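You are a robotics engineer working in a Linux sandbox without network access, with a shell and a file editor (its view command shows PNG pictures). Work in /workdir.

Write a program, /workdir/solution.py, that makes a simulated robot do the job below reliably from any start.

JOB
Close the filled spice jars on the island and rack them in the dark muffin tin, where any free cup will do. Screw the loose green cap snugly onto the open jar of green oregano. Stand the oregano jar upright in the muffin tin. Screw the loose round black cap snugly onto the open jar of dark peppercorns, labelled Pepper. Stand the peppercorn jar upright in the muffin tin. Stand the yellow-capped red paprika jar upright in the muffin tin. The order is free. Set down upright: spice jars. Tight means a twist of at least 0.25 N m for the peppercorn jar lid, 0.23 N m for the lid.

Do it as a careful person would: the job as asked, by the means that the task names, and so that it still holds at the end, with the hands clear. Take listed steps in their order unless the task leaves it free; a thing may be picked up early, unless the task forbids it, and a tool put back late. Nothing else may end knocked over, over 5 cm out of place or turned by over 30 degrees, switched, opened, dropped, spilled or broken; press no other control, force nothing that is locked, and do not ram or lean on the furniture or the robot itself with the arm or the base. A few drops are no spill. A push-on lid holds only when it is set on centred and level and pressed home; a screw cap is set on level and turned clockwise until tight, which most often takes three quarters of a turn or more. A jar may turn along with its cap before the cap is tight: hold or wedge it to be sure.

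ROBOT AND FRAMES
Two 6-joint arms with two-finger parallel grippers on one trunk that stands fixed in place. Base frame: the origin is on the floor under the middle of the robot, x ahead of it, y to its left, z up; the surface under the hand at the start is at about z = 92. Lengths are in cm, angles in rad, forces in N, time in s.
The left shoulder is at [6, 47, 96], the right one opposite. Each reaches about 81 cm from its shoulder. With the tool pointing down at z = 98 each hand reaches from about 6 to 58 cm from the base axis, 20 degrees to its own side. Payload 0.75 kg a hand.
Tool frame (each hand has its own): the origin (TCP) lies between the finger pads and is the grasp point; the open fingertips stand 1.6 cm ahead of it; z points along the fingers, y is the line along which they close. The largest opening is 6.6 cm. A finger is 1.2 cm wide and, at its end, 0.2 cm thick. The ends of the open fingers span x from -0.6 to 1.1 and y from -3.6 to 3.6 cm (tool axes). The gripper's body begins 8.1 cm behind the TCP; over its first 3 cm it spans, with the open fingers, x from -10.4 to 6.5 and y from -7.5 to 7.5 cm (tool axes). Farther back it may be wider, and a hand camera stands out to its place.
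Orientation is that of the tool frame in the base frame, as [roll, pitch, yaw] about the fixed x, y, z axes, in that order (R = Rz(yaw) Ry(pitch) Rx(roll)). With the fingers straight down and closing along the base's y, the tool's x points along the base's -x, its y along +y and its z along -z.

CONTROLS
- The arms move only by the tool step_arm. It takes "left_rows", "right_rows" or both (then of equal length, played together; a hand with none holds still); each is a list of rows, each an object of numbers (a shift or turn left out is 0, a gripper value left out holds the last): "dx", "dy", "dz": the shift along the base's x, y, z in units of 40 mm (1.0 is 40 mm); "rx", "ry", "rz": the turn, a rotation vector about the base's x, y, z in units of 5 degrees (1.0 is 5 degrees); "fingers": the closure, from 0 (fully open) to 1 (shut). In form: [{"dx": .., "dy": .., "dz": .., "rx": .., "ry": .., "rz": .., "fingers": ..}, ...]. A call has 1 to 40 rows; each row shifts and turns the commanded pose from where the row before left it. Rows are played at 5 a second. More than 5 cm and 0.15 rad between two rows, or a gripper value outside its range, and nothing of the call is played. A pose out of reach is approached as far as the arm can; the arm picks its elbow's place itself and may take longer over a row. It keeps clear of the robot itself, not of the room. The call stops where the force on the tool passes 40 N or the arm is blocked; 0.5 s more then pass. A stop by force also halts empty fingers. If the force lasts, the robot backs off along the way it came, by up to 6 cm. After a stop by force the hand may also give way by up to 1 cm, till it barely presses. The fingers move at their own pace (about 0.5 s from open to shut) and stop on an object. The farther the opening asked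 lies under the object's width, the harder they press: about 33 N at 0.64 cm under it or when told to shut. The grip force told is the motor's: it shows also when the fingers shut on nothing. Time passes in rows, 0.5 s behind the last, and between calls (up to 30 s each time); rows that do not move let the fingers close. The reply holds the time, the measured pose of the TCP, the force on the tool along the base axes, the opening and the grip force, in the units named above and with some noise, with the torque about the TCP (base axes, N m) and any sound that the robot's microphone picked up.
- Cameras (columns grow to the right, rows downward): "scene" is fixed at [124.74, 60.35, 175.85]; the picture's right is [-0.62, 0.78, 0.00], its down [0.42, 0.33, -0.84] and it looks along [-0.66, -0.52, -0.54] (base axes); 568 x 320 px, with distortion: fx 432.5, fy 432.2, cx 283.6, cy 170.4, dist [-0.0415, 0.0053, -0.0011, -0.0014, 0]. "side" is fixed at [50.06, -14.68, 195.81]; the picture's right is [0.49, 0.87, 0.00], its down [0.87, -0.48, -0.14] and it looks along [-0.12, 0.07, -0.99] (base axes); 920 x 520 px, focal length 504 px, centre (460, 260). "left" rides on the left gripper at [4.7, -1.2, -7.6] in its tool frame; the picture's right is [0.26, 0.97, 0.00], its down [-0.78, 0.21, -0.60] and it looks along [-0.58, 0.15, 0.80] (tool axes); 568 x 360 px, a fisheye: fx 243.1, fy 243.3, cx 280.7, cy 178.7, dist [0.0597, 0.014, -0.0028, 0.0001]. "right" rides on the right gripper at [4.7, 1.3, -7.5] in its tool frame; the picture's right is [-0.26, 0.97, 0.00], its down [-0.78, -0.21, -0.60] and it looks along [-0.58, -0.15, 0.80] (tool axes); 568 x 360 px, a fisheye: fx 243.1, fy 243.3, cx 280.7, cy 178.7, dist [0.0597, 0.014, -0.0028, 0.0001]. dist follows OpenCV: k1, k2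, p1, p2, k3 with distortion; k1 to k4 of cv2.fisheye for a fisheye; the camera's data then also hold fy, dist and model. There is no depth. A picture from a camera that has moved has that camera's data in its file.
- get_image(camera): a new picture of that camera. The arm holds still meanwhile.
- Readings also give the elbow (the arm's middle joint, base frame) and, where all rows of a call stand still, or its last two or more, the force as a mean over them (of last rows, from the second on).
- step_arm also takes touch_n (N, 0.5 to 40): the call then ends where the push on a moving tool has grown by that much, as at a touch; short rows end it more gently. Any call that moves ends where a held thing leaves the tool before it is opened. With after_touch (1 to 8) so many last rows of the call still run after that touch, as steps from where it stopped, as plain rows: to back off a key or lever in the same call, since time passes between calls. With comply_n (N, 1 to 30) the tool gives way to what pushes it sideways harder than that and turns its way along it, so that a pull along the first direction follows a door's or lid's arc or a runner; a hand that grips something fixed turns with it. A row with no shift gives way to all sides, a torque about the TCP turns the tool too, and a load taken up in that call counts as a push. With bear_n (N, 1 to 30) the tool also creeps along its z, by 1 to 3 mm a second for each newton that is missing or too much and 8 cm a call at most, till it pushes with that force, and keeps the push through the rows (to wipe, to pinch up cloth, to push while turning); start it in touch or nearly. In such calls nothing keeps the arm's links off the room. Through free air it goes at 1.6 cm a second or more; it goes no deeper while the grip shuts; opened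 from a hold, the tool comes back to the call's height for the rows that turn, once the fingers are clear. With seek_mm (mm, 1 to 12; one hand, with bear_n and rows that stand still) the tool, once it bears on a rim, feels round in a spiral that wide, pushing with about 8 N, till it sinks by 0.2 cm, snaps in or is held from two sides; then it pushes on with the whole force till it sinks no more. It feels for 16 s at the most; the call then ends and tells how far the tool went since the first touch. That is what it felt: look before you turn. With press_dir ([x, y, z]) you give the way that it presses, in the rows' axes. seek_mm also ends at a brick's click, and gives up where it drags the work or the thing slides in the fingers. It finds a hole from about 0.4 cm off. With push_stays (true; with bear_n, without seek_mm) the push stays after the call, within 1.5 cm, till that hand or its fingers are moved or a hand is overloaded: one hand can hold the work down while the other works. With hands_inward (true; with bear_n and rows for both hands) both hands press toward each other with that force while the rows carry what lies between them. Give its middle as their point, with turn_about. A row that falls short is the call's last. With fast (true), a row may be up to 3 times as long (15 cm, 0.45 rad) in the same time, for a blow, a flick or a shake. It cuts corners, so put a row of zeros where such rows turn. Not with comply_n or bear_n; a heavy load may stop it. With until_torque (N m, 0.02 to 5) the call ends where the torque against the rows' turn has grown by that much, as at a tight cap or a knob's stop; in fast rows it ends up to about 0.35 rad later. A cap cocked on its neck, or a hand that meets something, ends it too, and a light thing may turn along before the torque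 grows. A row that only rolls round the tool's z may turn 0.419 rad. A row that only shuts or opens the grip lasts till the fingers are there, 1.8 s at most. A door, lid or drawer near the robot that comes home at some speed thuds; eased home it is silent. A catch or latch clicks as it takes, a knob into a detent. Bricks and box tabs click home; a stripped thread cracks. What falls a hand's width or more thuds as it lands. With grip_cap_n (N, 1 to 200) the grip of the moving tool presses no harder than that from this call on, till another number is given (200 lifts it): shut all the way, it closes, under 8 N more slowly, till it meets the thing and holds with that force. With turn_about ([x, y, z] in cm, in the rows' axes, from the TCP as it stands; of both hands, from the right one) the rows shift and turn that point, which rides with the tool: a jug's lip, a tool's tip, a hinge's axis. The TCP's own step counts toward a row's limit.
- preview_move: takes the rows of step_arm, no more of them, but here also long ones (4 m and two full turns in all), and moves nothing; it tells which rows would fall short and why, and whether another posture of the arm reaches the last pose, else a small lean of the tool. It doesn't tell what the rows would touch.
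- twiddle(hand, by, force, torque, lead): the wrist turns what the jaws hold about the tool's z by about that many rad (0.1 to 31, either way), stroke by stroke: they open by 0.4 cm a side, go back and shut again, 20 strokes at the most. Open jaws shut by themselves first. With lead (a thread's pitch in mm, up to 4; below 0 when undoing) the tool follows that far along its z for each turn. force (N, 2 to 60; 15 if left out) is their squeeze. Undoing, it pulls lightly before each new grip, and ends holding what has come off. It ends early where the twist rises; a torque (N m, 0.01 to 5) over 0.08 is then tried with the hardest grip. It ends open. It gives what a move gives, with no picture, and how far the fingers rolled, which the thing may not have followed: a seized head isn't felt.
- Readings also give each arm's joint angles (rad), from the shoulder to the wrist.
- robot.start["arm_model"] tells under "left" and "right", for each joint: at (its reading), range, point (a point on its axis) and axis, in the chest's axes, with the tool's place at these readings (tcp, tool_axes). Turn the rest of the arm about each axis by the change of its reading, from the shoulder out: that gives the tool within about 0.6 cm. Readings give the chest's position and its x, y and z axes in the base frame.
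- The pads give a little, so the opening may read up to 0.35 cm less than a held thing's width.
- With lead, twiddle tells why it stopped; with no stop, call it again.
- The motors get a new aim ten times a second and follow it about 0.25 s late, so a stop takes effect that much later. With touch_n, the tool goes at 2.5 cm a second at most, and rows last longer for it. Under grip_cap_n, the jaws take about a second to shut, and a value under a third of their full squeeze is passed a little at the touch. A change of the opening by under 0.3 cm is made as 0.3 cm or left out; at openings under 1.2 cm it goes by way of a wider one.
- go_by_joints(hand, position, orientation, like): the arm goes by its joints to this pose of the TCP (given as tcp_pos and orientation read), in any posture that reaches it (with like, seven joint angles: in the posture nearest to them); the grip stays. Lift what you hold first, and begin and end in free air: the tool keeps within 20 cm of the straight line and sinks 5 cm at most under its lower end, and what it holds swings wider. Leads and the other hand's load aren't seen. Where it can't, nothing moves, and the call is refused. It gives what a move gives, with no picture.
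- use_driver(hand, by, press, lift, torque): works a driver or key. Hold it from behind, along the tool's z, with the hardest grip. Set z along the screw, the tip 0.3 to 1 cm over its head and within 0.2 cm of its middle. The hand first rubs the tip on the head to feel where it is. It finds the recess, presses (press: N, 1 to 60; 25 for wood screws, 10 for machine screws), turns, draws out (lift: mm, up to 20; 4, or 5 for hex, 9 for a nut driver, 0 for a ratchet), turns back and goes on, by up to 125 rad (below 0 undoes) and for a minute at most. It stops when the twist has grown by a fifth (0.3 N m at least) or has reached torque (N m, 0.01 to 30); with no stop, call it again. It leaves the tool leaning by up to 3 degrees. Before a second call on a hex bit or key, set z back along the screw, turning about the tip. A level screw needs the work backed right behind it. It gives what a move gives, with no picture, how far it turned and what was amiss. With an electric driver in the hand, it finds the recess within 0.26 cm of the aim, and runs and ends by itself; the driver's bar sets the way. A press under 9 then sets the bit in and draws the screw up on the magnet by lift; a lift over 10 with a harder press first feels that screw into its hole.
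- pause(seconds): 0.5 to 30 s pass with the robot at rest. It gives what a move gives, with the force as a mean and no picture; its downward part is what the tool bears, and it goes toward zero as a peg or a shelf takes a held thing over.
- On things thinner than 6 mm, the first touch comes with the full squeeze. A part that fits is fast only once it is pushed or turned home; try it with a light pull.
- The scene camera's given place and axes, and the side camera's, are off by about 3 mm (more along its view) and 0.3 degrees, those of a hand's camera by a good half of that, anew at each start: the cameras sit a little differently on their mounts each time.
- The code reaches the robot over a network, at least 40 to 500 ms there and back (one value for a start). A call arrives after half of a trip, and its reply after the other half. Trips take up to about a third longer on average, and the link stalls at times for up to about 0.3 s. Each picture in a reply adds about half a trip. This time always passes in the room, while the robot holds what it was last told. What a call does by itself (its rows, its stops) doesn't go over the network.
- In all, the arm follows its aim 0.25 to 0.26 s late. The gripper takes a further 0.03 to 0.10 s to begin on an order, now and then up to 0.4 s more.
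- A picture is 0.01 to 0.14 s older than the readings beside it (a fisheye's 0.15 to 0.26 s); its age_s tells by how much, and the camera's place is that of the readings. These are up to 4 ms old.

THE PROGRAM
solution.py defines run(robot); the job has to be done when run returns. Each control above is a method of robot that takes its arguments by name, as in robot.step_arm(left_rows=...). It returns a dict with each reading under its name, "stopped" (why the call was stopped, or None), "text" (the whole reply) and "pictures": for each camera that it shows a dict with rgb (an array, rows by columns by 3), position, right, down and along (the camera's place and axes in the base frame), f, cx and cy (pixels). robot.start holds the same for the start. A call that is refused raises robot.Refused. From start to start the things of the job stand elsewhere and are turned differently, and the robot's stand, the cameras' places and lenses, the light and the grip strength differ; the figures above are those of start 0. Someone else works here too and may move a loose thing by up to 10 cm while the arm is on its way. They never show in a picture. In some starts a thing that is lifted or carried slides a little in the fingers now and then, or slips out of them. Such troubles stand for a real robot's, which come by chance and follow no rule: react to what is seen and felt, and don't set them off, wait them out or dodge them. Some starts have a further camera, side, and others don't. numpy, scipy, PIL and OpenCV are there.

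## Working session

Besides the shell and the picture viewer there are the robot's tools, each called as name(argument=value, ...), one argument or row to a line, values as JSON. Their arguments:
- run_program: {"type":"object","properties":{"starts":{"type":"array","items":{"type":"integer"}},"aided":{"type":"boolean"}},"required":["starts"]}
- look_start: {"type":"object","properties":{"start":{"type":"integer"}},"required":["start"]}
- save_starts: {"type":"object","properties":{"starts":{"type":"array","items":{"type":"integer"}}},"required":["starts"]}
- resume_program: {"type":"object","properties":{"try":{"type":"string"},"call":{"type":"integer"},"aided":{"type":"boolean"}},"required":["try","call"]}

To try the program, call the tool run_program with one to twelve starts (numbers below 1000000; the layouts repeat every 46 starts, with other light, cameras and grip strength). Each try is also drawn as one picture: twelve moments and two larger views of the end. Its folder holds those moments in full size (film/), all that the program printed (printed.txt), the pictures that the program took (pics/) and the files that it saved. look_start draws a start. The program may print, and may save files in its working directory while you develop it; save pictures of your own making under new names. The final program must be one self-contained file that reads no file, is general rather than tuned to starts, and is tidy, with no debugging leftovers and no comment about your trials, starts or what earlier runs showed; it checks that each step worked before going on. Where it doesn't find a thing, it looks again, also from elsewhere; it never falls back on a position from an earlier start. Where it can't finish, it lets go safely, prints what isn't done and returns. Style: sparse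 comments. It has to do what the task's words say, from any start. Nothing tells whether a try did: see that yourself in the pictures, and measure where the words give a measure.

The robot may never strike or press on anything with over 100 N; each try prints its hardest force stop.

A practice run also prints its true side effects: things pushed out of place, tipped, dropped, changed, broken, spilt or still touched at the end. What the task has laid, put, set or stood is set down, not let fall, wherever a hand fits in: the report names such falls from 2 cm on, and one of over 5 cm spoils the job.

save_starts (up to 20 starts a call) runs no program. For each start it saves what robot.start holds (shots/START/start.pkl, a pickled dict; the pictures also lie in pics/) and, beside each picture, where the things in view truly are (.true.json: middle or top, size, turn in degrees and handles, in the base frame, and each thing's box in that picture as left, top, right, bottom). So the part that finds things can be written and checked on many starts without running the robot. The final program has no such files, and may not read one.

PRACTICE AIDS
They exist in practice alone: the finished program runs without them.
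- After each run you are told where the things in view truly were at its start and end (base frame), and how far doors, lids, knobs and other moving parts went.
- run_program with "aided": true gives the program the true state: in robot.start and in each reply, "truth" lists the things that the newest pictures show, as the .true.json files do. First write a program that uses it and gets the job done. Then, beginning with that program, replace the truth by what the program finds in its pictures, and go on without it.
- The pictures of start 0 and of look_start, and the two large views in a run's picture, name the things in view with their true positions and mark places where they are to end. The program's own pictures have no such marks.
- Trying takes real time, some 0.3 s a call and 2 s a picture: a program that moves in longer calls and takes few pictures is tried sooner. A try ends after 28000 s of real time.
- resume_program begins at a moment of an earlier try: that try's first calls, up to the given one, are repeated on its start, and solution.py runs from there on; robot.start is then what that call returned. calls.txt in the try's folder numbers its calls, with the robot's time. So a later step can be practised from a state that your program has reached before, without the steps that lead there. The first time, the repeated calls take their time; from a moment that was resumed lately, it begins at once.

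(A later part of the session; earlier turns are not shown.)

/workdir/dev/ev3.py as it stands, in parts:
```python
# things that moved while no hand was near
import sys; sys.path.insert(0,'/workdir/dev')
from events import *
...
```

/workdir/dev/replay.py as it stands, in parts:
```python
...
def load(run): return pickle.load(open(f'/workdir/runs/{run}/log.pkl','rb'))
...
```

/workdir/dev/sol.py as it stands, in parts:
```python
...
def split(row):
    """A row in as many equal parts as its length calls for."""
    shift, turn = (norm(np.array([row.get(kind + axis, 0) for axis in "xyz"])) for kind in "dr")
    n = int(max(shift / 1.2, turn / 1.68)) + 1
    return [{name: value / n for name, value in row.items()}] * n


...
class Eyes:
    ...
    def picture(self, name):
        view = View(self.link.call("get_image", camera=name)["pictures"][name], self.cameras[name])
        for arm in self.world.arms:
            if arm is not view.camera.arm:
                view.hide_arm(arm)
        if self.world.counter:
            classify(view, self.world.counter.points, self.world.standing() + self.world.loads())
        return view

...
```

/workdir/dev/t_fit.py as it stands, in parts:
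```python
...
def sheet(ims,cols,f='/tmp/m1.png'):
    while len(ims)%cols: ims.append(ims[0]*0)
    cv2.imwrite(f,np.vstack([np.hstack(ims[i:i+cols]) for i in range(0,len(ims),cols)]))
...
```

run_program(
  starts=[2,20,23,24,25,26,27,28,29,30,32,33],
  aided=true,
)

```text
start 2: the program ran to its end; ended at 1132 s after 643 calls; force stops 0; side effects: none; picture: runs/026_start2/film.png
truly, at the start (base frame, cm): spice jar middle [39.5, 25.3, 97.0], turned -154.0 degrees; muffin tin middle [71.7, 14.6, 93.6], turned -97.0 degrees; peppercorn jar middle [48.3, 9.0, 98.1], turned 76.0 degrees; spice jar middle [37.3, -12.3, 97.0], turned -70.0 degrees; lid middle [40.0, 17.1, 92.9], turned -90.0 degrees; peppercorn jar lid middle [40.0, 3.1, 93.1], turned -90.0 degrees; lid middle [37.3, -12.3, 101.4], turned -70.0 degrees; grill dial middle [65.7, -36.3, 97.3], turned to 0.0 degrees (shut 0.0, open 230.0)
truly, at the end (base frame, cm): spice jar middle [64.1, 19.9, 97.4], turned 144.0 degrees; muffin tin middle [71.7, 14.8, 93.6], turned -97.0 degrees; peppercorn jar middle [64.9, 27.7, 98.5], turned -24.0 degrees; spice jar middle [73.1, 26.5, 97.4], turned -32.0 degrees
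truly, parts that move: grill dial turns from 0 (shut) to 230 (open) degrees: 0 at the start, 0 to 0 on the way, 0 at the end; left island drawer slides from 0 (shut) to 370 (open) mm: 0 at the start, 0 to 0 on the way, 0 at the end; middle island drawer slides from 0 (shut) to 370 (open) mm: 0 at the start, 0 to 0 on the way, 0 at the end
#50 papL36=10 ~0.5 #130 Clore S #158 oreL60>38,22 #184 Tlore #225 oreL60=11 ~2.1 #255 oreL26=8 #296 pepL60>42,16 ~1.0 #323 Clpep ~0.5 #344 Clpep ~0.4 #366 Clpep ~0.4 #386 Clpep ~0.5 #407 Clpep ~0.4 #427 Clpep ~0.5 #448 Clpep ~0.4 #470 Clpep ~0.4 #492 Clpep ~0.5 #514 Clpep S #545 Tlpep #593 pepL48=11 All three jars are closed and racked.
calls 644 pictures 164 cpu 43

start 20: the program ran to its end; ended at 847 s after 491 calls; force stops 0; side effects: none; picture: runs/026_start20/film.png
truly, at the start (base frame, cm): spice jar middle [47.4, 8.4, 97.0], turned -89.0 degrees; muffin tin middle [70.9, -13.0, 93.6], turned 77.0 degrees; peppercorn jar middle [48.2, -14.9, 98.1], turned -30.0 degrees; spice jar middle [40.4, -34.3, 97.0], turned -67.0 degrees; peppercorn jar lid middle [40.0, -17.9, 93.1], turned -90.0 degrees; lid middle [40.0, -3.9, 92.9], turned -90.0 degrees; lid middle [40.4, -34.3, 101.4], turned -67.0 degrees
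truly, at the end (base frame, cm): spice jar middle [68.0, -24.8, 97.4], turned 132.0 degrees; muffin tin middle [70.9, -13.0, 93.6], turned 76.0 degrees; peppercorn jar middle [60.0, -22.8, 98.5], turned -170.0 degrees; spice jar middle [61.9, -15.1, 97.4], turned -17.0 degrees
truly, parts that move: middle island drawer slides from 0 (shut) to 370 (open) mm: 0 at the start, 0 to 0 on the way, 0 at the end; left island drawer slides from 0 (shut) to 370 (open) mm: 0 at the start, 0 to 0 on the way, 0 at the end; grill dial turns from 0 (shut) to 230 (open) degrees: 0 at the start, 0 to 0 on the way, 0 at the end
#50 papR48=5 #111 oreL60>40,14 #137 greR66>36,6 #162 Clore S #191 Tlore #234 oreR36=1 ~0.4 #309 pepR60>36,-10 #337 Crpep S #365 Trpep    #431 step_arm left hand out of reach, approached as far as the arm can: row 6 (row 6: the
#432 pepR60=2 ~0.5 All three jars are closed and racked.
calls 492 pictures 136 cpu 39

start 23: the program ran to its end; ended at 671 s after 471 calls; force stops 0; side effects: none; picture: runs/026_start23/film.png
truly, at the start (base frame, cm): spice jar middle [43.5, 17.5, 97.0], turned -112.0 degrees; muffin tin middle [68.1, 14.7, 93.6], turned -97.0 degrees; peppercorn jar middle [45.1, 7.1, 98.1], turned -73.0 degrees; spice jar middle [36.8, -22.9, 97.0], turned 26.0 degrees; lid middle [36.8, -22.9, 101.4], turned 26.0 degrees; peppercorn jar lid middle [35.0, 0.5, 93.1], turned -90.0 degrees; lid middle [35.0, 14.5, 92.9], turned -90.0 degrees; left island drawer middle [46.4, 21.0, 77.6], slid to 0.0 (shut 0.0, open 37.0)
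truly, at the end (base frame, cm): spice jar middle [61.2, 27.4, 97.4], turned 121.0 degrees; muffin tin middle [68.3, 14.6, 93.6], turned -96.0 degrees; peppercorn jar middle [59.5, 11.5, 98.5], turned 172.0 degrees; spice jar middle [58.6, 3.7, 97.4], turned 32.0 degrees; grill dial middle [60.7, -51.3, 97.3], turned to 0.0 degrees (shut 0.0, open 230.0)
truly, parts that move: left island drawer slides from 0 (shut) to 370 (open) mm: 0 at the start, 0 to 0 on the way, 0 at the end; grill dial turns from 0 (shut) to 230 (open) degrees: 0 at the start, 0 to 0 on the way, 0 at the end; middle island drawer slides from 0 (shut) to 370 (open) mm: 0 at the start, 0 to 0 on the way, 0 at the end
#50 papR26=2 #111 Clore S #141 oreL60>38,22 #169 Tlore #232 oreL60=11 #288 pepL60>38,12 #316 Clpep S #344 Tlpep #387 pepL48=5 !#438 Setback: the peppercorn jar cannot be made out in its cup.
All three jars are closed and racked.
calls 472 pictures 125 cpu 34

start 24: the program ran to its end; ended at 672 s after 442 calls; force stops 0; side effects: none; picture: runs/026_start24/film.png
truly, at the start (base frame, cm): spice jar middle [38.8, 3.9, 97.0], turned -42.0 degrees; muffin tin middle [64.7, -10.9, 93.6], turned -93.0 degrees; peppercorn jar middle [43.4, -7.2, 98.1], turned -75.0 degrees; spice jar middle [37.5, -38.4, 97.0], turned 145.0 degrees; peppercorn jar lid middle [35.0, -16.8, 93.1], turned -90.0 degrees; lid middle [37.5, -38.4, 101.4], turned 145.0 degrees; lid middle [35.0, -2.8, 92.9], turned -90.0 degrees
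truly, at the end (base frame, cm): spice jar middle [56.9, 1.6, 97.4], turned -120.0 degrees; muffin tin middle [64.7, -10.9, 93.6], turned -93.0 degrees; peppercorn jar middle [56.6, -6.5, 98.5], turned -158.0 degrees; spice jar middle [56.0, -22.5, 97.4], turned 156.0 degrees; grill dial middle [60.7, -71.3, 97.3], turned to 0.0 degrees (shut 0.0, open 230.0); middle island drawer middle [46.4, -53.0, 77.6], slid to 0.0 (shut 0.0, open 37.0)
truly, parts that move: grill dial turns from 0 (shut) to 230 (open) degrees: 0 at the start, 0 to 0 on the way, 0 at the end; middle island drawer slides from 0 (shut) to 370 (open) mm: 0 at the start, 0 to 0 on the way, 0 at the end; left island drawer slides from 0 (shut) to 370 (open) mm: 0 at the start, 0 to 0 on the way, 0 at the end
#50 papR60=2 #101 pepR60>32,-24 #148 Crpep S #179 Trpep #222 pepR48=8 #276 oreR60>38,-12 #310 Crore S #338 Trore #382 oreL36=11 ~0.7 All three jars are closed and racked.
calls 443 pictures 123 cpu 41

start 25: the program ran to its end; ended at 1241 s after 762 calls; force stops 0; side effects: none; picture: runs/026_start25/film.png
truly, at the start (base frame, cm): spice jar middle [36.6, -3.5, 97.0], turned 68.0 degrees; muffin tin middle [59.3, 3.9, 93.6], turned -103.0 degrees; peppercorn jar middle [27.6, -11.9, 98.1], turned -77.0 degrees; spice jar middle [38.8, -20.6, 97.0], turned -80.0 degrees; lid middle [38.8, -20.6, 101.4], turned -80.0 degrees; peppercorn jar lid middle [27.2, -3.0, 93.1], turned -90.0 degrees; lid middle [27.2, 11.0, 92.9], turned -90.0 degrees
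truly, at the end (base frame, cm): spice jar middle [53.8, 17.5, 97.4], turned 10.0 degrees; muffin tin middle [59.3, 3.9, 93.6], turned -103.0 degrees; peppercorn jar middle [48.5, -6.0, 98.5], turned -146.0 degrees; spice jar middle [50.1, 1.9, 97.4], turned -58.0 degrees; grill dial middle [60.7, -51.3, 97.3], turned to 0.0 degrees (shut 0.0, open 230.0)
truly, parts that move: grill dial turns from 0 (shut) to 230 (open) degrees: 0 at the start, 0 to 0 on the way, 0 at the end; left island drawer slides from 0 (shut) to 370 (open) mm: 0 at the start, 0 to 0 on the way, 0 at the end; middle island drawer slides from 0 (shut) to 370 (open) mm: 0 at the start, 0 to 0 on the way, 0 at the end
#50 papR48=5 ~2.1 #82 papR48=5 #140 Crpep !#158 Setback: the black cap has shifted in the fingers.
~0.4 #203 Crpep !#219 Setback: the black cap has shifted in the fingers.
~0.9 ~0.4 #260 Crpep !#276 Setback: the black cap has shifted in the fingers.
~0.5 #321 Crpep !#337 Setback: the black cap has shifted in the fingers.
~0.4 ~0.9 #376 Crpep !#392 Setback: the black cap has shifted in the fingers.
~0.5 #439 Crpep S #468 pepR60>32,-24 ~1.8 #499 Trpep #546 pepR60=2 #597 oreL60>36,10 #633 Clore S #660 Tlore #712 oreL26=11 All three jars are closed and racked.
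calls 763 pictures 228 cpu 68

start 26: the program ran to its end; ended at 881 s after 444 calls; force stops 0; side effects: none; picture: runs/026_start26/film.png
truly, at the start (base frame, cm): spice jar middle [39.5, 24.0, 97.0], turned -58.0 degrees; muffin tin middle [67.2, 13.6, 93.6], turned -96.0 degrees; peppercorn jar middle [41.4, -1.6, 98.1], turned 92.0 degrees; spice jar middle [33.6, -5.4, 97.0], turned -101.0 degrees; lid middle [35.0, 14.5, 92.9], turned -90.0 degrees; lid middle [33.6, -5.4, 101.4], turned -101.0 degrees; peppercorn jar lid middle [35.0, 0.5, 93.1], turned -90.0 degrees; grill dial middle [60.7, -51.3, 97.3], turned to 0.0 degrees (shut 0.0, open 230.0); left island drawer middle [46.4, 21.0, 77.6], slid to 0.0 (shut 0.0, open 37.0); middle island drawer middle [46.4, -33.0, 77.6], slid to 0.0 (shut 0.0, open 37.0)
truly, at the end (base frame, cm): spice jar middle [59.2, 18.4, 97.4], turned -140.0 degrees; muffin tin middle [67.1, 13.7, 93.6], turned -96.0 degrees; peppercorn jar middle [60.0, 26.4, 98.5], turned 5.0 degrees; spice jar middle [57.5, 2.5, 97.4], turned -99.0 degrees; grill dial middle [60.7, -51.3, 97.3], turned to 0.0 degrees (shut 0.0, open 230.0)
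truly, parts that move: grill dial turns from 0 (shut) to 230 (open) degrees: 0 at the start, 0 to 0 on the way, 0 at the end; left island drawer slides from 0 (shut) to 370 (open) mm: 0 at the start, 0 to 0 on the way, 0 at the end; middle island drawer slides from 0 (shut) to 370 (open) mm: 0 at the start, 0 to 0 on the way, 0 at the end
#50 papL36=2 ~1.8 #76 papL36=2 #135 Clore S #163 oreL60>38,22 #188 Tlore    #227 step_arm right hand out of reach, approached as far as the arm can: row 5 (row 5: th
#229 oreL60=8 #284 pepL60>36,10 #316 Clpep S #345 Tlpep #387 pepL60=11 All three jars are closed and racked.
calls 445 pictures 122 cpu 46

start 27: the program ran to its end; ended at 786 s after 462 calls; force stops 0; side effects: none; picture: runs/026_start27/film.png
truly, at the start (base frame, cm): spice jar middle [42.4, 30.9, 97.0], turned 19.0 degrees; muffin tin middle [67.0, 12.6, 93.6], turned -90.0 degrees; peppercorn jar middle [40.4, -2.4, 98.1], turned 132.0 degrees; spice jar middle [37.8, -11.9, 97.0], turned 61.0 degrees; lid middle [40.0, 18.6, 92.9], turned -90.0 degrees; peppercorn jar lid middle [40.0, 4.6, 93.1], turned -90.0 degrees; lid middle [37.8, -11.9, 101.4], turned 61.0 degrees; grill dial middle [65.7, -36.3, 97.3], turned to 0.0 degrees (shut 0.0, open 230.0)
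truly, at the end (base frame, cm): spice jar middle [58.7, 24.5, 97.4], turned -84.0 degrees; muffin tin middle [67.0, 12.6, 93.6], turned -90.0 degrees; peppercorn jar middle [58.7, 8.6, 98.5], turned 138.0 degrees; spice jar middle [58.7, 0.6, 97.4], turned 56.0 degrees
truly, parts that move: grill dial turns from 0 (shut) to 230 (open) degrees: 0 at the start, 0 to 0 on the way, 0 at the end; left island drawer slides from 0 (shut) to 370 (open) mm: 0 at the start, 0 to 0 on the way, 0 at the end; middle island drawer slides from 0 (shut) to 370 (open) mm: 0 at the start, 0 to 0 on the way, 0 at the end
#50 papR36=2 #106 Clore S #135 oreL60>38,22 #161 Tlore #226 oreL60=11 #275 pepL60>36,14 #309 Clpep S #339 Tlpep #382 pepL48=5 !#429 Setback: the peppercorn jar cannot be made out in its cup.
All three jars are closed and racked.
calls 463 pictures 122 cpu 32

start 28: the program ran to its end; ended at 763 s after 459 calls; force stops 0; side effects: none; picture: runs/026_start28/film.png
truly, at the start (base frame, cm): spice jar middle [37.2, 46.0, 97.0], turned -119.0 degrees; muffin tin middle [62.0, 33.0, 93.6], turned -90.0 degrees; peppercorn jar middle [44.1, 28.1, 98.1], turned 118.0 degrees; spice jar middle [33.3, 8.9, 97.0], turned -101.0 degrees; lid middle [35.0, 39.0, 92.9], turned -90.0 degrees; peppercorn jar lid middle [35.0, 25.0, 93.1], turned -90.0 degrees; lid middle [33.3, 8.9, 101.4], turned -101.0 degrees; grill dial middle [60.7, -31.3, 97.3], turned to 0.0 degrees (shut 0.0, open 230.0); left island drawer middle [46.4, 41.0, 77.6], slid to 0.0 (shut 0.0, open 37.0)
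truly, at the end (base frame, cm): spice jar middle [53.8, 37.0, 97.4], turned 92.0 degrees; muffin tin middle [62.0, 33.0, 93.6], turned -90.0 degrees; peppercorn jar middle [53.6, 21.0, 98.6], turned 36.0 degrees; spice jar middle [53.8, 44.9, 97.4], turned -48.0 degrees; lid middle [53.8, 44.9, 101.8], turned -48.0 degrees; lid middle [53.8, 37.0, 101.8], turned -50.0 degrees; right island drawer middle [46.4, -67.0, 77.6], slid to 0.0 (shut 0.0, open 37.0)
truly, parts that move: grill dial turns from 0 (shut) to 230 (open) degrees: 0 at the start, 0 to 0 on the way, 0 at the end; left island drawer slides from 0 (shut) to 370 (open) mm: 0 at the start, 0 to 0 on the way, 0 at the end; right island drawer slides from 0 (shut) to 370 (open) mm: 0 at the start, 0 to 0 on the way, 0 at the end; middle island drawer slides from 0 (shut) to 370 (open) mm: 0 at the start, 0 to 0 on the way, 0 at the end
#50 papL60=11 #109 Clore S #138 oreL60>36,18 #176 Tlore #219 oreL90=8 #271 Clpep S #300 pepL60>38,22 !#309 Setback: the peppercorn jar is not where it was.
#335 pepL60>38,22 ~0.5 #364 Tlpep #410 pepL60=2 All three jars are closed and racked.
calls 460 pictures 130 cpu 40

start 29: the program ran to its end; ended at 693 s after 433 calls; force stops 0; side effects: none; picture: runs/026_start29/film.png
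truly, at the start (base frame, cm): spice jar middle [42.2, 28.6, 97.0], turned 39.0 degrees; muffin tin middle [64.6, 10.1, 93.6], turned 78.0 degrees; peppercorn jar middle [33.8, 10.5, 98.1], turned 22.0 degrees; spice jar middle [35.5, -16.3, 97.0], turned -112.0 degrees; lid middle [35.0, 17.3, 92.9], turned -90.0 degrees; peppercorn jar lid middle [35.0, 3.3, 93.1], turned -90.0 degrees; lid middle [35.5, -16.3, 101.4], turned -112.0 degrees; grill dial middle [60.7, -51.3, 97.3], turned to 0.0 degrees (shut 0.0, open 230.0); left island drawer middle [46.4, 21.0, 77.6], slid to 0.0 (shut 0.0, open 37.0); middle island drawer middle [46.4, -33.0, 77.6], slid to 0.0 (shut 0.0, open 37.0)
truly, at the end (base frame, cm): spice jar middle [54.0, -0.1, 97.4], turned -97.0 degrees; muffin tin middle [64.6, 10.1, 93.6], turned 79.0 degrees; peppercorn jar middle [58.7, 23.5, 98.5], turned -59.0 degrees; spice jar middle [55.7, 7.7, 97.4], turned -85.0 degrees; grill dial middle [60.7, -51.3, 97.3], turned to 0.0 degrees (shut 0.0, open 230.0)
truly, parts that move: grill dial turns from 0 (shut) to 230 (open) degrees: 0 at the start, 0 to 0 on the way, 0 at the end; left island drawer slides from 0 (shut) to 370 (open) mm: 0 at the start, 0 to 0 on the way, 0 at the end; middle island drawer slides from 0 (shut) to 370 (open) mm: 0 at the start, 0 to 0 on the way, 0 at the end
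#50 papL36=5 #113 Clpep S #147 Tlpep #198 pepL60=11 #252 Clore S #280 oreL60>38,22 ~0.4 #306 Tlore    #368 step_arm right hand out of reach, approached as far as the arm can: row 3 (row 3: th
#370 oreR26=2 All three jars are closed and racked.
calls 434 pictures 113 cpu 30

start 30: the program ran to its end; ended at 656 s after 451 calls; force stops 0; side effects: none; picture: runs/026_start30/film.png
truly, at the start (base frame, cm): spice jar middle [38.6, 17.1, 97.0], turned 137.0 degrees; muffin tin middle [64.6, 8.4, 93.6], turned -103.0 degrees; peppercorn jar middle [41.2, -4.1, 98.1], turned 15.0 degrees; spice jar middle [30.9, -18.5, 97.0], turned -131.0 degrees; lid middle [30.9, -18.5, 101.4], turned -131.0 degrees; peppercorn jar lid middle [35.0, -7.9, 93.1], turned -90.0 degrees; lid middle [35.0, 6.1, 92.9], turned -90.0 degrees; left island drawer middle [46.4, 21.0, 77.6], slid to 0.0 (shut 0.0, open 37.0)
truly, at the end (base frame, cm): spice jar middle [59.2, 21.9, 97.4], turned 32.0 degrees; muffin tin middle [64.6, 8.3, 93.6], turned -103.0 degrees; peppercorn jar middle [55.6, 6.3, 98.6], turned -65.0 degrees; spice jar middle [53.8, -1.6, 97.4], turned -98.0 degrees; grill dial middle [60.7, -51.3, 97.3], turned to 0.0 degrees (shut 0.0, open 230.0)
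truly, parts that move: left island drawer slides from 0 (shut) to 370 (open) mm: 0 at the start, 0 to 0 on the way, 0 at the end; grill dial turns from 0 (shut) to 230 (open) degrees: 0 at the start, 0 to 0 on the way, 0 at the end; middle island drawer slides from 0 (shut) to 370 (open) mm: 0 at the start, 0 to 0 on the way, 0 at the end
#50 papR36=2 #102 Clore S #132 Tlore #188 oreL60=11 #239 pepR60>40,-14 ~0.9 #274 Crpep ~0.5 #298 Crpep ~0.5 #321 Crpep S #353 Trpep #396 pepL36=5 All three jars are closed and racked.
calls 452 pictures 112 cpu 35

start 32: the program ran to its end; ended at 1057 s after 657 calls; force stops 0; side effects: none; picture: runs/026_start32/film.png
truly, at the start (base frame, cm): spice jar middle [55.1, 25.1, 97.0], turned 62.0 degrees; muffin tin middle [75.8, 22.4, 93.6], turned -80.0 degrees; peppercorn jar middle [41.6, 5.4, 98.1], turned -14.0 degrees; spice jar middle [48.8, -10.6, 97.0], turned 23.0 degrees; lid middle [48.8, -10.6, 101.4], turned 23.0 degrees
truly, at the end (base frame, cm): spice jar middle [68.3, 17.0, 97.4], turned -12.0 degrees; muffin tin middle [75.7, 22.4, 93.6], turned -79.0 degrees; peppercorn jar middle [65.3, 32.7, 98.5], turned -55.0 degrees; spice jar middle [73.6, 34.3, 97.4], turned 22.0 degrees
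truly, parts that move: left island drawer slides from 0 (shut) to 370 (open) mm: 0 at the start, 0 to 0 on the way, 0 at the end; middle island drawer slides from 0 (shut) to 370 (open) mm: 0 at the start, 0 to 0 on the way, 0 at the end; grill dial turns from 0 (shut) to 230 (open) degrees: 0 at the start, 0 to 0 on the way, 0 at the end
#50 papR60>44,-6 #77 papL48>52,10 #111 papL36=10 ~4.4? ~0.9 #145 papL36=10 #217 pepL60>42,20 #252 Clpep s s s s s !#319 Setback: the black cap does not go onto the peppercorn jar.
~0.5 #367 Clpep S #395 Tlpep #441 pepL60=11 #491 oreL60>42,20 ~2.7 #518 Clore S #549 Tlore #591 oreL36=5 ~0.5 All three jars are closed and racked.
calls 658 pictures 189 cpu 53

start 33: the program ran to its end; ended at 730 s after 494 calls; force stops 0; side effects: none; picture: runs/026_start33/film.png
truly, at the start (base frame, cm): spice jar middle [43.8, 29.6, 97.0], turned -116.0 degrees; muffin tin middle [68.9, 14.7, 93.6], turned -99.0 degrees; peppercorn jar middle [46.8, -4.8, 98.1], turned -19.0 degrees; spice jar middle [36.9, -11.6, 97.0], turned -143.0 degrees; lid middle [40.0, 17.8, 92.9], turned -90.0 degrees; peppercorn jar lid middle [40.0, 3.8, 93.1], turned -90.0 degrees; lid middle [36.9, -11.6, 101.4], turned -143.0 degrees; grill dial middle [65.7, -36.3, 97.3], turned to 0.0 degrees (shut 0.0, open 230.0)
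truly, at the end (base frame, cm): spice jar middle [62.4, 27.9, 97.4], turned 121.0 degrees; muffin tin middle [68.8, 14.7, 93.6], turned -99.0 degrees; peppercorn jar middle [59.9, 12.1, 98.5], turned -126.0 degrees; spice jar middle [58.8, 4.2, 97.4], turned -120.0 degrees
truly, parts that move: grill dial turns from 0 (shut) to 230 (open) degrees: 0 at the start, 0 to 0 on the way, 0 at the end; left island drawer slides from 0 (shut) to 370 (open) mm: 0 at the start, 0 to 0 on the way, 0 at the end; middle island drawer slides from 0 (shut) to 370 (open) mm: 0 at the start, 0 to 0 on the way, 0 at the end
#50 papL36=2 #107 Clore S #141 oreL60>38,22 #172 Tlore #236 oreL60=11 #289 pepL48>38,12 #334 Clpep S #368 Tlpep #411 pepL48=5 !#461 Setback: the peppercorn jar cannot be made out in its cup.
All three jars are closed and racked.
calls 495 pictures 129 cpu 48
```

```bash
cd /workdir; grep "load bla" runs/026_start2/details.txt | head -5 | cut -c1-120;  grep "load bla\|seat pep" runs/026_start25/details.txt | head -12 | cut -c1-120; grep "load bla\|seat pep" runs/026_start32/details.txt | cut -c1-120; cat > /tmp/a.py <<'EOF'
import sys; sys.path.insert(0,'/workdir/dev')
from t_fit import *
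ims=[]; C={}
for a in sys.argv[2:]:
    run,i=a.split(':'); L=C.get(run) or load(run); C[run]=L; i=int(i)
    while L[i][0]!='get_image': i+=1
    im=list(L[i][2]['pictures'].values())[0]['rgb'][0:240,170:390,::-1]; im=cv2.resize(im,None,fx=1.6,fy=1.6,interpolation=cv2.INTER_CUBIC); im=(255*(im/255)**.7).astype(np.uint8)
    cv2.putText(im,'%s:%d'%(run[4:],i),(5,14),0,.5,(0,0,255),1); ims.append(im)
sheet(ims,int(sys.argv[1]))
EOF
cp /tmp/a.py dev/t_hand.py; rm -f /tmp/m1.png; python dev/t_hand.py 4 026_start2:337 026_start2:359 026_start25:154 026_start25:158 026_start25:219 026_start30:290 026_start32:266 026_start32:269
```

```text
#337 load bla moved 0.45 fit 0.00 foot [39.4  3.1 93.8] t0 err [-0.4 -0.  -0.4] t0 o3.74
#358 load bla moved 0.45 fit 0.00 foot [39.4  3.3 94.1] t0 err [-0.4 -0.1 -0.5] t0 o3.74
#379 load bla moved 0.45 fit 0.00 foot [39.3  3.  94.4] t0 err [-0.4 -0.1 -0.4] t0 o3.74
#399 load bla moved 0.45 fit 0.00 foot [39.1  2.9 93.4] t0 err [-0.4 -0.1 -0.5] t0 o3.74
#420 load bla moved 0.45 fit 0.00 foot [38.5  2.4 93.4] t0 err [-0.4  0.  -0.6] t0 o3.74
#155 load bla moved 0.00 fit 0.00 foot [27.4 -3.1 93.8] t0 err [ 0.1  0.  -0. ] t1 o3.73
#161 load bla moved 0.45 fit 0.00 foot [ 27.3 -13.9 106.4] t3 err [ 0.1  0.1 -0.4] t3 o3.70
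#163 load bla moved -0.00 fit 0.00 foot [ 30.4 -16.6 107. ] t2 err [ 0.4  0.2 -0.4] t3 o3.70
#165 load bla moved 0.00 fit 0.00 foot [ 32.4 -19.3 102.6] t2 err [ 0.5  0.1 -0.3] t2 o3.70
#167 load bla moved 0.00 fit 0.00 foot [ 33.7 -20.8  99.9] t1 err [ 0.4  0.1 -0.2] t2 o3.70
#169 load bla moved -0.00 fit 0.00 foot [ 34.3 -21.7  98.7] t1 err [ 0.4  0.1 -0.3] t1 o3.70
#171 load bla moved -0.00 fit 0.00 foot [ 34.1 -22.2  97.6] t0 err [ 0.4  0.1 -0.4] t1 o3.70
#173 load bla moved -0.00 fit 0.00 foot [ 34.  -22.2  94.2] t0 err [ 0.6  0.1 -0.3] t1 o3.70
#216 load bla moved -0.00 fit 0.00 foot [ 34.8 -21.2  93.9] t0 err [ 0.3  0.1 -0. ] t0 o3.70
#222 load bla moved 0.90 fit 0.00 foot [ 26.9 -13.9 105.9] t2 err [-0.4  0.3 -0.9] t2 o3.70
#224 load bla moved -0.00 fit 0.00 foot [ 30.3 -16.9 107. ] t1 err [ 0.4  0.2 -0.9] t2 o3.70
#226 load bla moved -0.00 fit 0.00 foot [ 32.3 -19.3 103.9] t1 err [ 0.4  0.2 -0.9] t1 o3.70
#268 load bla moved 0.00 fit 0.00 foot [45.2 13.4 93.6] t0 err [ 0.1  0.4 -0.4] t0 o3.74
#278 seat pep False 0 (array([ 0.2, -0.2,  9.9]), 1, 0)
#288 seat pep False 0 (array([ 0. , -0.1,  9.8]), 1, 0)
#298 seat pep False 0.2 (array([ 0.3, -0.1,  9.3]), 1, 0)
#308 seat pep False -0.2 (array([-0.2, -0.5,  9.8]), 1, 0)
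#319 seat pep False 0 (array([ 0.2, -0.3,  9.7]), 8, 0)
#322 load bla moved 0.45 fit 0.00 foot [ 41.6  17.4 106.3] t0 err [-0.1  0.9 -0.8] t8 o3.71
#324 load bla moved -0.00 fit 0.00 foot [ 41.9  16.2 106.7] t1 err [ 0.3  1.  -0.8] t7 o3.71
#326 load bla moved 0.00 fit 0.00 foot [ 41.7  15.  106.8] t1 err [ 0.6  0.9 -0.8] t7 o3.71
#328 load bla moved -0.00 fit 0.00 foot [ 41.7  13.8 105.1] t1 err [ 0.7  0.5 -0.8] t7 o3.71
#330 load bla moved 0.00 fit 0.00 foot [ 41.9  12.  103.9] t0 err [ 0.8  0.3 -0.7] t7 o3.71
#332 load bla moved 0.00 fit 0.00 foot [ 42.1  10.3 102.3] t0 err [ 0.8 -0.1 -0.8] t8 o3.71
#334 load bla moved 0.00 fit 0.00 foot [42.   9.9 97. ] t0 err [ 0.9 -0.2 -0.7] t8 o3.71
#336 load bla moved -0.00 fit 0.00 foot [41.8 10.1 94. ] t0 err [ 0.7 -0.1 -0.8] t8 o3.71
#381 load bla moved -0.00 fit 0.00 foot [41.6  9.9 93.8] t0 err [ 0.2  0.3 -0.1] t1 o3.67
#390 seat pep True 0 (array([ 0. , -0.1,  5.7]), 0, 0)
```

View /tmp/m1.png

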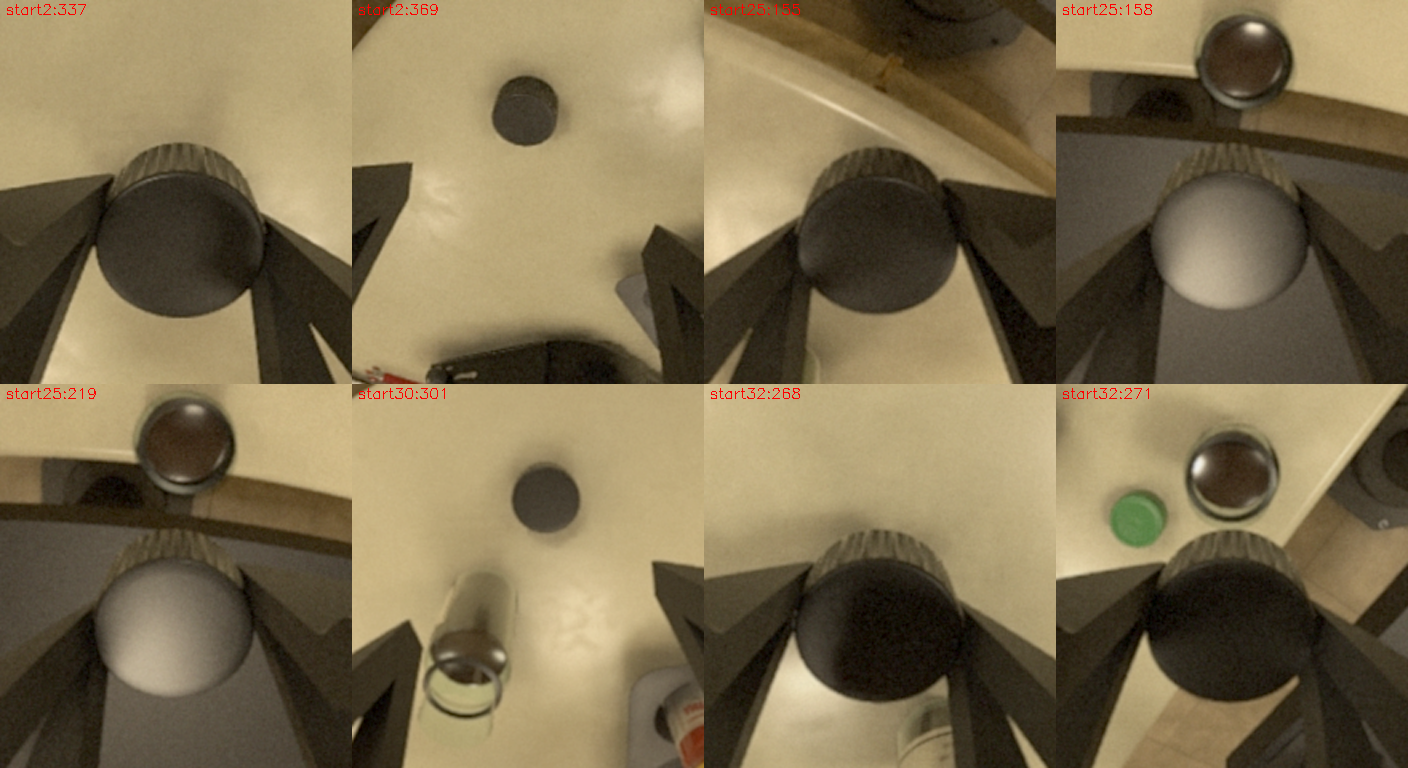

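```bash
cd /workdir && ls dev dev/src && wc -l dev/src/* && cat dev/src/1_base* dev/src/2_arm*
```

```text
dev:
build.sh
cam.py
ds.py
e1.py
e2.py
e3.py
e4.py
e5.py
e6.py
ed.py
errfit.py
ev2.py
ev3.py
events.py
fing.py
fing2.py
grip.py
lag.py
lag2.py
lib0.py
lib1.py
logger.py
m1.png
m2.png
mlog.py
mont.py
plot.py
replay.py
sol.py
solmod_shim.py
src
src_v1
src_v2
src_v3
summ.py
summ2.py
t_a.py
t_cal.py
t_cap.py
t_chroma.py
t_cls.py
t_cmd.py
t_crop.py
t_dbg.py
t_det.py
t_dry.py
t_ext.py
t_fit.py
t_geo.py
t_hand.py
t_load.py
t_loc.py
t_loc2.py
t_mask.py
t_open.py
t_pep.py
t_pics.py
t_ref.py
t_route.py
t_seat.py
t_show.py
t_sig.py
t_tight.py
t_tin.py
t_track.py
t_twist.py
t_x.py
tin1.py
tinfit.py
trace.py
x_a.py
x_b.py
x_c.py
x_look.py
x_seat.py
x_survey.py

dev/src:
1_base.py
2_arm.py
3_view.py
4_tin.py
5_things.py
6_world.py
7_plan.py
8_eyes.py
9_job.py
   73 dev/src/1_base.py
  214 dev/src/2_arm.py
  156 dev/src/3_view.py
  143 dev/src/4_tin.py
  225 dev/src/5_things.py
  168 dev/src/6_world.py
  273 dev/src/7_plan.py
  287 dev/src/8_eyes.py
  361 dev/src/9_job.py
 1900 total
"""Caps the two open spice jars and racks all three jars in the muffin tin. Lengths in cm, angles in rad."""
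import copy
import itertools
from dataclasses import dataclass, replace

import cv2
import numpy as np
from scipy import ndimage
from scipy.optimize import least_squares
from scipy.spatial import distance
from scipy.spatial.transform import Rotation

DEG = np.pi / 180
UP = np.array([0, 0, 1.])
DOWN = 90 * DEG
TABLE = 92.0


class Trouble(Exception):
    """A step did not work out."""


def rot(v):
    return Rotation.from_rotvec(v).as_matrix()


def rotvec(R):
    return Rotation.from_matrix(R).as_rotvec()


def rz(a):
    c, s = np.cos(a), np.sin(a)
    return np.array([[c, -s, 0], [s, c, 0], [0, 0, 1]])


def ry(a):
    c, s = np.cos(a), np.sin(a)
    return np.array([[c, 0, s], [0, 1, 0], [-s, 0, c]])


def wrap(a):
    return (a + np.pi) % (2 * np.pi) - np.pi


def norm(v):
    return np.linalg.norm(v, axis=-1)


def unit(v):
    return v / (norm(v)[..., None] + 1e-12)


def at(xy, z):
    return np.array([xy[0], xy[1], z], float)


def circle(n):
    a = np.arange(n) * 2 * np.pi / n
    return np.stack([np.cos(a), np.sin(a), 0 * a], 1)


def aim(heading, pitch, roll=0.0):
    """Tool axes for fingers that point along the heading, pitched below the horizon."""
    return rz(heading) @ ry(np.pi / 2 + pitch) @ rz(roll)


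def sample(image, uv):
    uv = np.asarray(uv, np.float32)
    flat = uv.reshape(-1, uv.shape[-2], 2)
    out = cv2.remap(image, flat, None, cv2.INTER_LINEAR, borderMode=cv2.BORDER_REPLICATE)
    return out.reshape(uv.shape[:-1] + image.shape[2:])


# ---------------------------------------------------------------- arms

# Joints: waist, shoulder, elbow, forearm roll, wrist pitch, tool roll.
JOINT_LOW = np.array([-3.0, -1.75, 0.55, -3.0, -1.75, -2.95])
JOINT_HIGH = np.array([3.0, 1.17, 2.95, 3.0, 2.15, 2.95])
PLAY = np.array([.002, .016, .006, .002, .004, .002])  # lag of a joint behind its aim, from friction
STIFFNESS = np.array([150, 130, 330, np.inf, 70, np.inf])  # N m per rad
SHORT = "out of reach"


def split(row):
    """A row in as many equal parts as its length calls for."""
    shift, turn = (norm(np.array([row.get(kind + axis, 0) for axis in "xyz"])) for kind in "dr")
    n = int(max(shift / 1.2, turn / 1.68)) + 1
    return [{name: value / n for name, value in row.items()}] * n


def halved(path):
    """The same way in twice as many steps."""
    return path[:1] + [q for a, b in zip(path, path[1:]) for q in ((a + b) / 2, b)]


class Link:
    """The robot's calls, with the newest readings."""

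    def __init__(self, robot):
        self.robot = robot
        self.last = robot.start

    def call(self, name, **args):
        try:
            reply = getattr(self.robot, name)(**args)
        except self.robot.Refused as why:
            raise Trouble(f"{name} was refused: {why}")
        if "left_tcp_pos" in reply:
            self.last = reply
        return reply


class Arm:
    def __init__(self, link, name):
        self.link, self.name = link, name
        model = link.last["arm_model"][name]
        points = np.array(model["point"])
        upper = points[3] - points[1]
        self.shoulder = points[1] + link.last["chest position"]
        self.lengths = norm(np.array([upper, points[5] - points[3], model["tcp"] - points[5]]))
        self.bend = np.arctan2(upper @ np.cross(model["axis"][1], UP), upper[2]) - model["at"][1]
        g = np.sign(model["axis"][0][2])
        self.signs = np.array([g, 1, 1, g, 1, g])
        self.side = np.sign(self.shoulder[1])
        self.zero = np.zeros(6)  # true minus read joint angles
        self.play = np.zeros(6)
        self.load = None

    def read(self, what):
        return np.array(self.link.last[f"{self.name}_{what}"], float)

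    def opening(self):
        return float(self.read("opening"))

    def force(self):
        return self.read("mean force" if f"{self.name}_mean force" in self.link.last else "ft_force")

    def joints(self):
        return self.read("joint angles")[[0, 1, 3, 4, 5, 6]] * self.signs + self.zero

    def chain(self, q):
        """Elbow, wrist, TCP and tool axes."""
        waist = rz(q[0])
        elbow = self.shoulder + waist @ ry(q[1] + self.bend)[:, 2] * self.lengths[0]
        fore = waist @ ry(q[1] + q[2])
        wrist = elbow + fore[:, 2] * self.lengths[1]
        R = fore @ rz(q[3]) @ ry(q[4]) @ rz(q[5])
        return elbow, wrist, wrist + R[:, 2] * self.lengths[2], R

    def pose(self, q=None):
        return self.chain(self.joints() if q is None else q)[2:]

    def solve(self, p, R):
        """Joint angles for a pose, with the forearm rolled least."""
        a, b, c = self.lengths
        w = p - R[:, 2] * c - self.shoulder
        d = np.clip(norm(w), 1, a + b - .01)
        q0 = np.arctan2(w[1], w[0])
        q1 = np.arccos(w[2] / norm(w)) - np.arccos((a * a + d * d - b * b) / (2 * a * d)) - self.bend
        q2 = np.arccos((d * d - a * a - b * b) / (2 * a * b)) + self.bend
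        M = (rz(q0) @ ry(q1 + q2)).T @ R
        q3 = np.arctan(M[1, 2] * M[0, 2] / (M[0, 2] ** 2 + 1e-6))
        M = rz(-q3) @ M
        return np.array([q0, q1, q2, q3, np.arctan2(M[0, 2], M[2, 2]), np.arctan2(M[1, 0], M[1, 1])])

    @staticmethod
    def allows(q, slack=0.0):
        return bool(np.all(q > JOINT_LOW - slack * np.eye(6)[2]) and np.all(q < JOINT_HIGH))

    def heading(self, p):
        return np.arctan2(p[1] - self.shoulder[1], p[0] - self.shoulder[0])

    def reach(self, p):
        return norm(np.asarray(p)[..., :2] - self.shoulder[:2])

    def polar(self, heading, radius, z):
        return at(self.shoulder[:2] + radius * np.array([np.cos(heading), np.sin(heading)]), z)

    def slack(self, limit=1):
        """How far the motors' aim lies from the joints, judged by the torque they spend."""
        q = self.joints()
        elbow, wrist, _, _ = self.chain(q)
        F, across = self.force() / 100, rz(q[0])[:, 1]
        about_shoulder = np.cross(wrist - self.shoulder, F)
        pitch_axis = (rz(q[0]) @ ry(q[1] + q[2]) @ rz(q[3]))[:, 1]
        torque = np.array([about_shoulder[2], about_shoulder @ across - .35, np.cross(wrist - elbow, F) @ across,
                           0, self.read("moment") @ pitch_axis, 0])
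        return np.where(np.isfinite(STIFFNESS), np.clip(-torque / STIFFNESS, -limit * PLAY, limit * PLAY), self.play)

    def send(self, rows, **options):
        rows = [part for row in rows for part in split(row)]
        for i in range(0, len(rows), 40):
            reply = self.link.call("step_arm", **{f"{self.name}_rows": rows[i:i + 40]}, **options)
            if reply["stopped"] or SHORT in reply["text"]:
                return reply["stopped"] or SHORT
        return None

    def row(self, q0, q1):
        (a, A), (b, B) = self.pose(q0 - self.zero), self.pose(q1 - self.zero)
        values = [*(b - a) / 4, *rotvec(B @ A.T) / (5 * DEG)]
        return dict(zip(("dx", "dy", "dz", "rx", "ry", "rz"), map(float, values)))

    def rows(self, path):
        """Rows for joint waypoints, leading each joint by its play."""
        self.play = self.slack()
        q, rows = path[0], []
        for ahead in path[1:]:
            before = q + self.play
            self.play = np.clip(self.play + np.where(abs(ahead - q) > .0015, np.sign(ahead - q), 0), -PLAY, PLAY)
            q = ahead
            rows.append(self.row(before, q + self.play))
        return rows

    def follow(self, path):
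        """Plays joint waypoints. Where a row falls short, as it may with the wrist straight, goes on from there."""
        for _ in range(5):
            stopped = self.send(self.rows(path))
            if stopped != SHORT:
                break
            q = self.joints()
            ahead = path[min(norm((path - q)[:, [0, 1, 2, 4]]).argmin() + 1, len(path) - 1):]
            path = [*np.linspace(q, ahead[0], 6), *ahead[1:]]
        return stopped

    def line(self, start, end, step=2.0):
        (a, A), (b, B) = start, end
        turn = rotvec(B @ A.T)
        n = int(max(1, np.ceil(norm(b - a) / step), np.ceil(norm(turn) / .125)))
        return [self.solve(a + (b - a) * t, rot(turn * t) @ A) for t in np.linspace(0, 1, n + 1)]

    def arc(self, q0, q1, bulge=(0, 0), step=3.0):
        """Poses on an arc round the shoulder, whose middle is pushed aside by the bulge."""
        ends = np.array([[self.heading(p), self.reach(p), p[2]] for p, _ in (self.pose(q0), self.pose(q1))])

        def waypoint(t):
            return (self.polar(*ends[0] + t * (ends[1] - ends[0])) + at(bulge, 0) * np.sin(np.pi * t),
                    self.pose(q0 + t * (q1 - q0))[1])

        poses = [waypoint(t) for t in np.linspace(0, 1, 5)]
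        n = 4 * max(max(norm(b - a) / step, norm(rotvec(B @ A.T)) / .11) for (a, A), (b, B) in zip(poses, poses[1:]))
        return [waypoint(t) for t in np.linspace(0, 1, int(n) + 2)]

    def through(self, poses, step=3.0):
        return [self.solve(*poses[0])] + [q for pair in zip(poses, poses[1:]) for q in self.line(*pair, 1.2 * step)[1:]]

    def swing_to(self, q):
        self.follow(self.through(self.arc(self.joints(), q)))

    def drawn_in(self, p, R):
        """The pose itself, or if it is beyond an easy reach, the same drawn in towards the shoulder."""
        w = p - R[:, 2] * self.lengths[2] - self.shoulder
        excess = norm(w[:2]) - np.sqrt(max(58.6 ** 2 - w[2] ** 2, 0))
        return p - max(excess, 0) * at(unit(w[:2]), 0), R

    def rest(self):
        heading = self.side * 25 * DEG
        return self.polar(heading, 25, TABLE + 24), aim(heading, DOWN)

    def park(self):
        self.swing_to(self.solve(*self.rest()))

    def move(self, p, R, step=2.0):
        return self.follow(self.line(self.pose(), (p, R), step))

    def settle(self, p, R, within=.13, tries=7):
        for _ in range(tries):
            a, A = self.pose()
            if norm((p - a) * [1, 1, .5]) < within and norm(rotvec(R @ A.T)) < 4 * within * DEG:
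                return
            self.move(p, R)

    def roll(self, angle, step, **options):
        """Turns the tool about its own axis."""
        turn = self.pose(self.joints() - self.zero)[1][:, 2] * step / (5 * DEG)
        return self.send([dict(zip(("rx", "ry", "rz"), map(float, turn)))] * round(angle / step), **options)

    def relax(self):
        """Brings the aim back to where the arm is, so that it neither creeps nor presses."""
        q = self.joints()
        self.send([self.row(q + self.slack(4), q), {}])
        self.play[:] = 0

    def fingers(self, closure):
        self.send([{"fingers": float(closure)}, {}])
        return self.opening()
```

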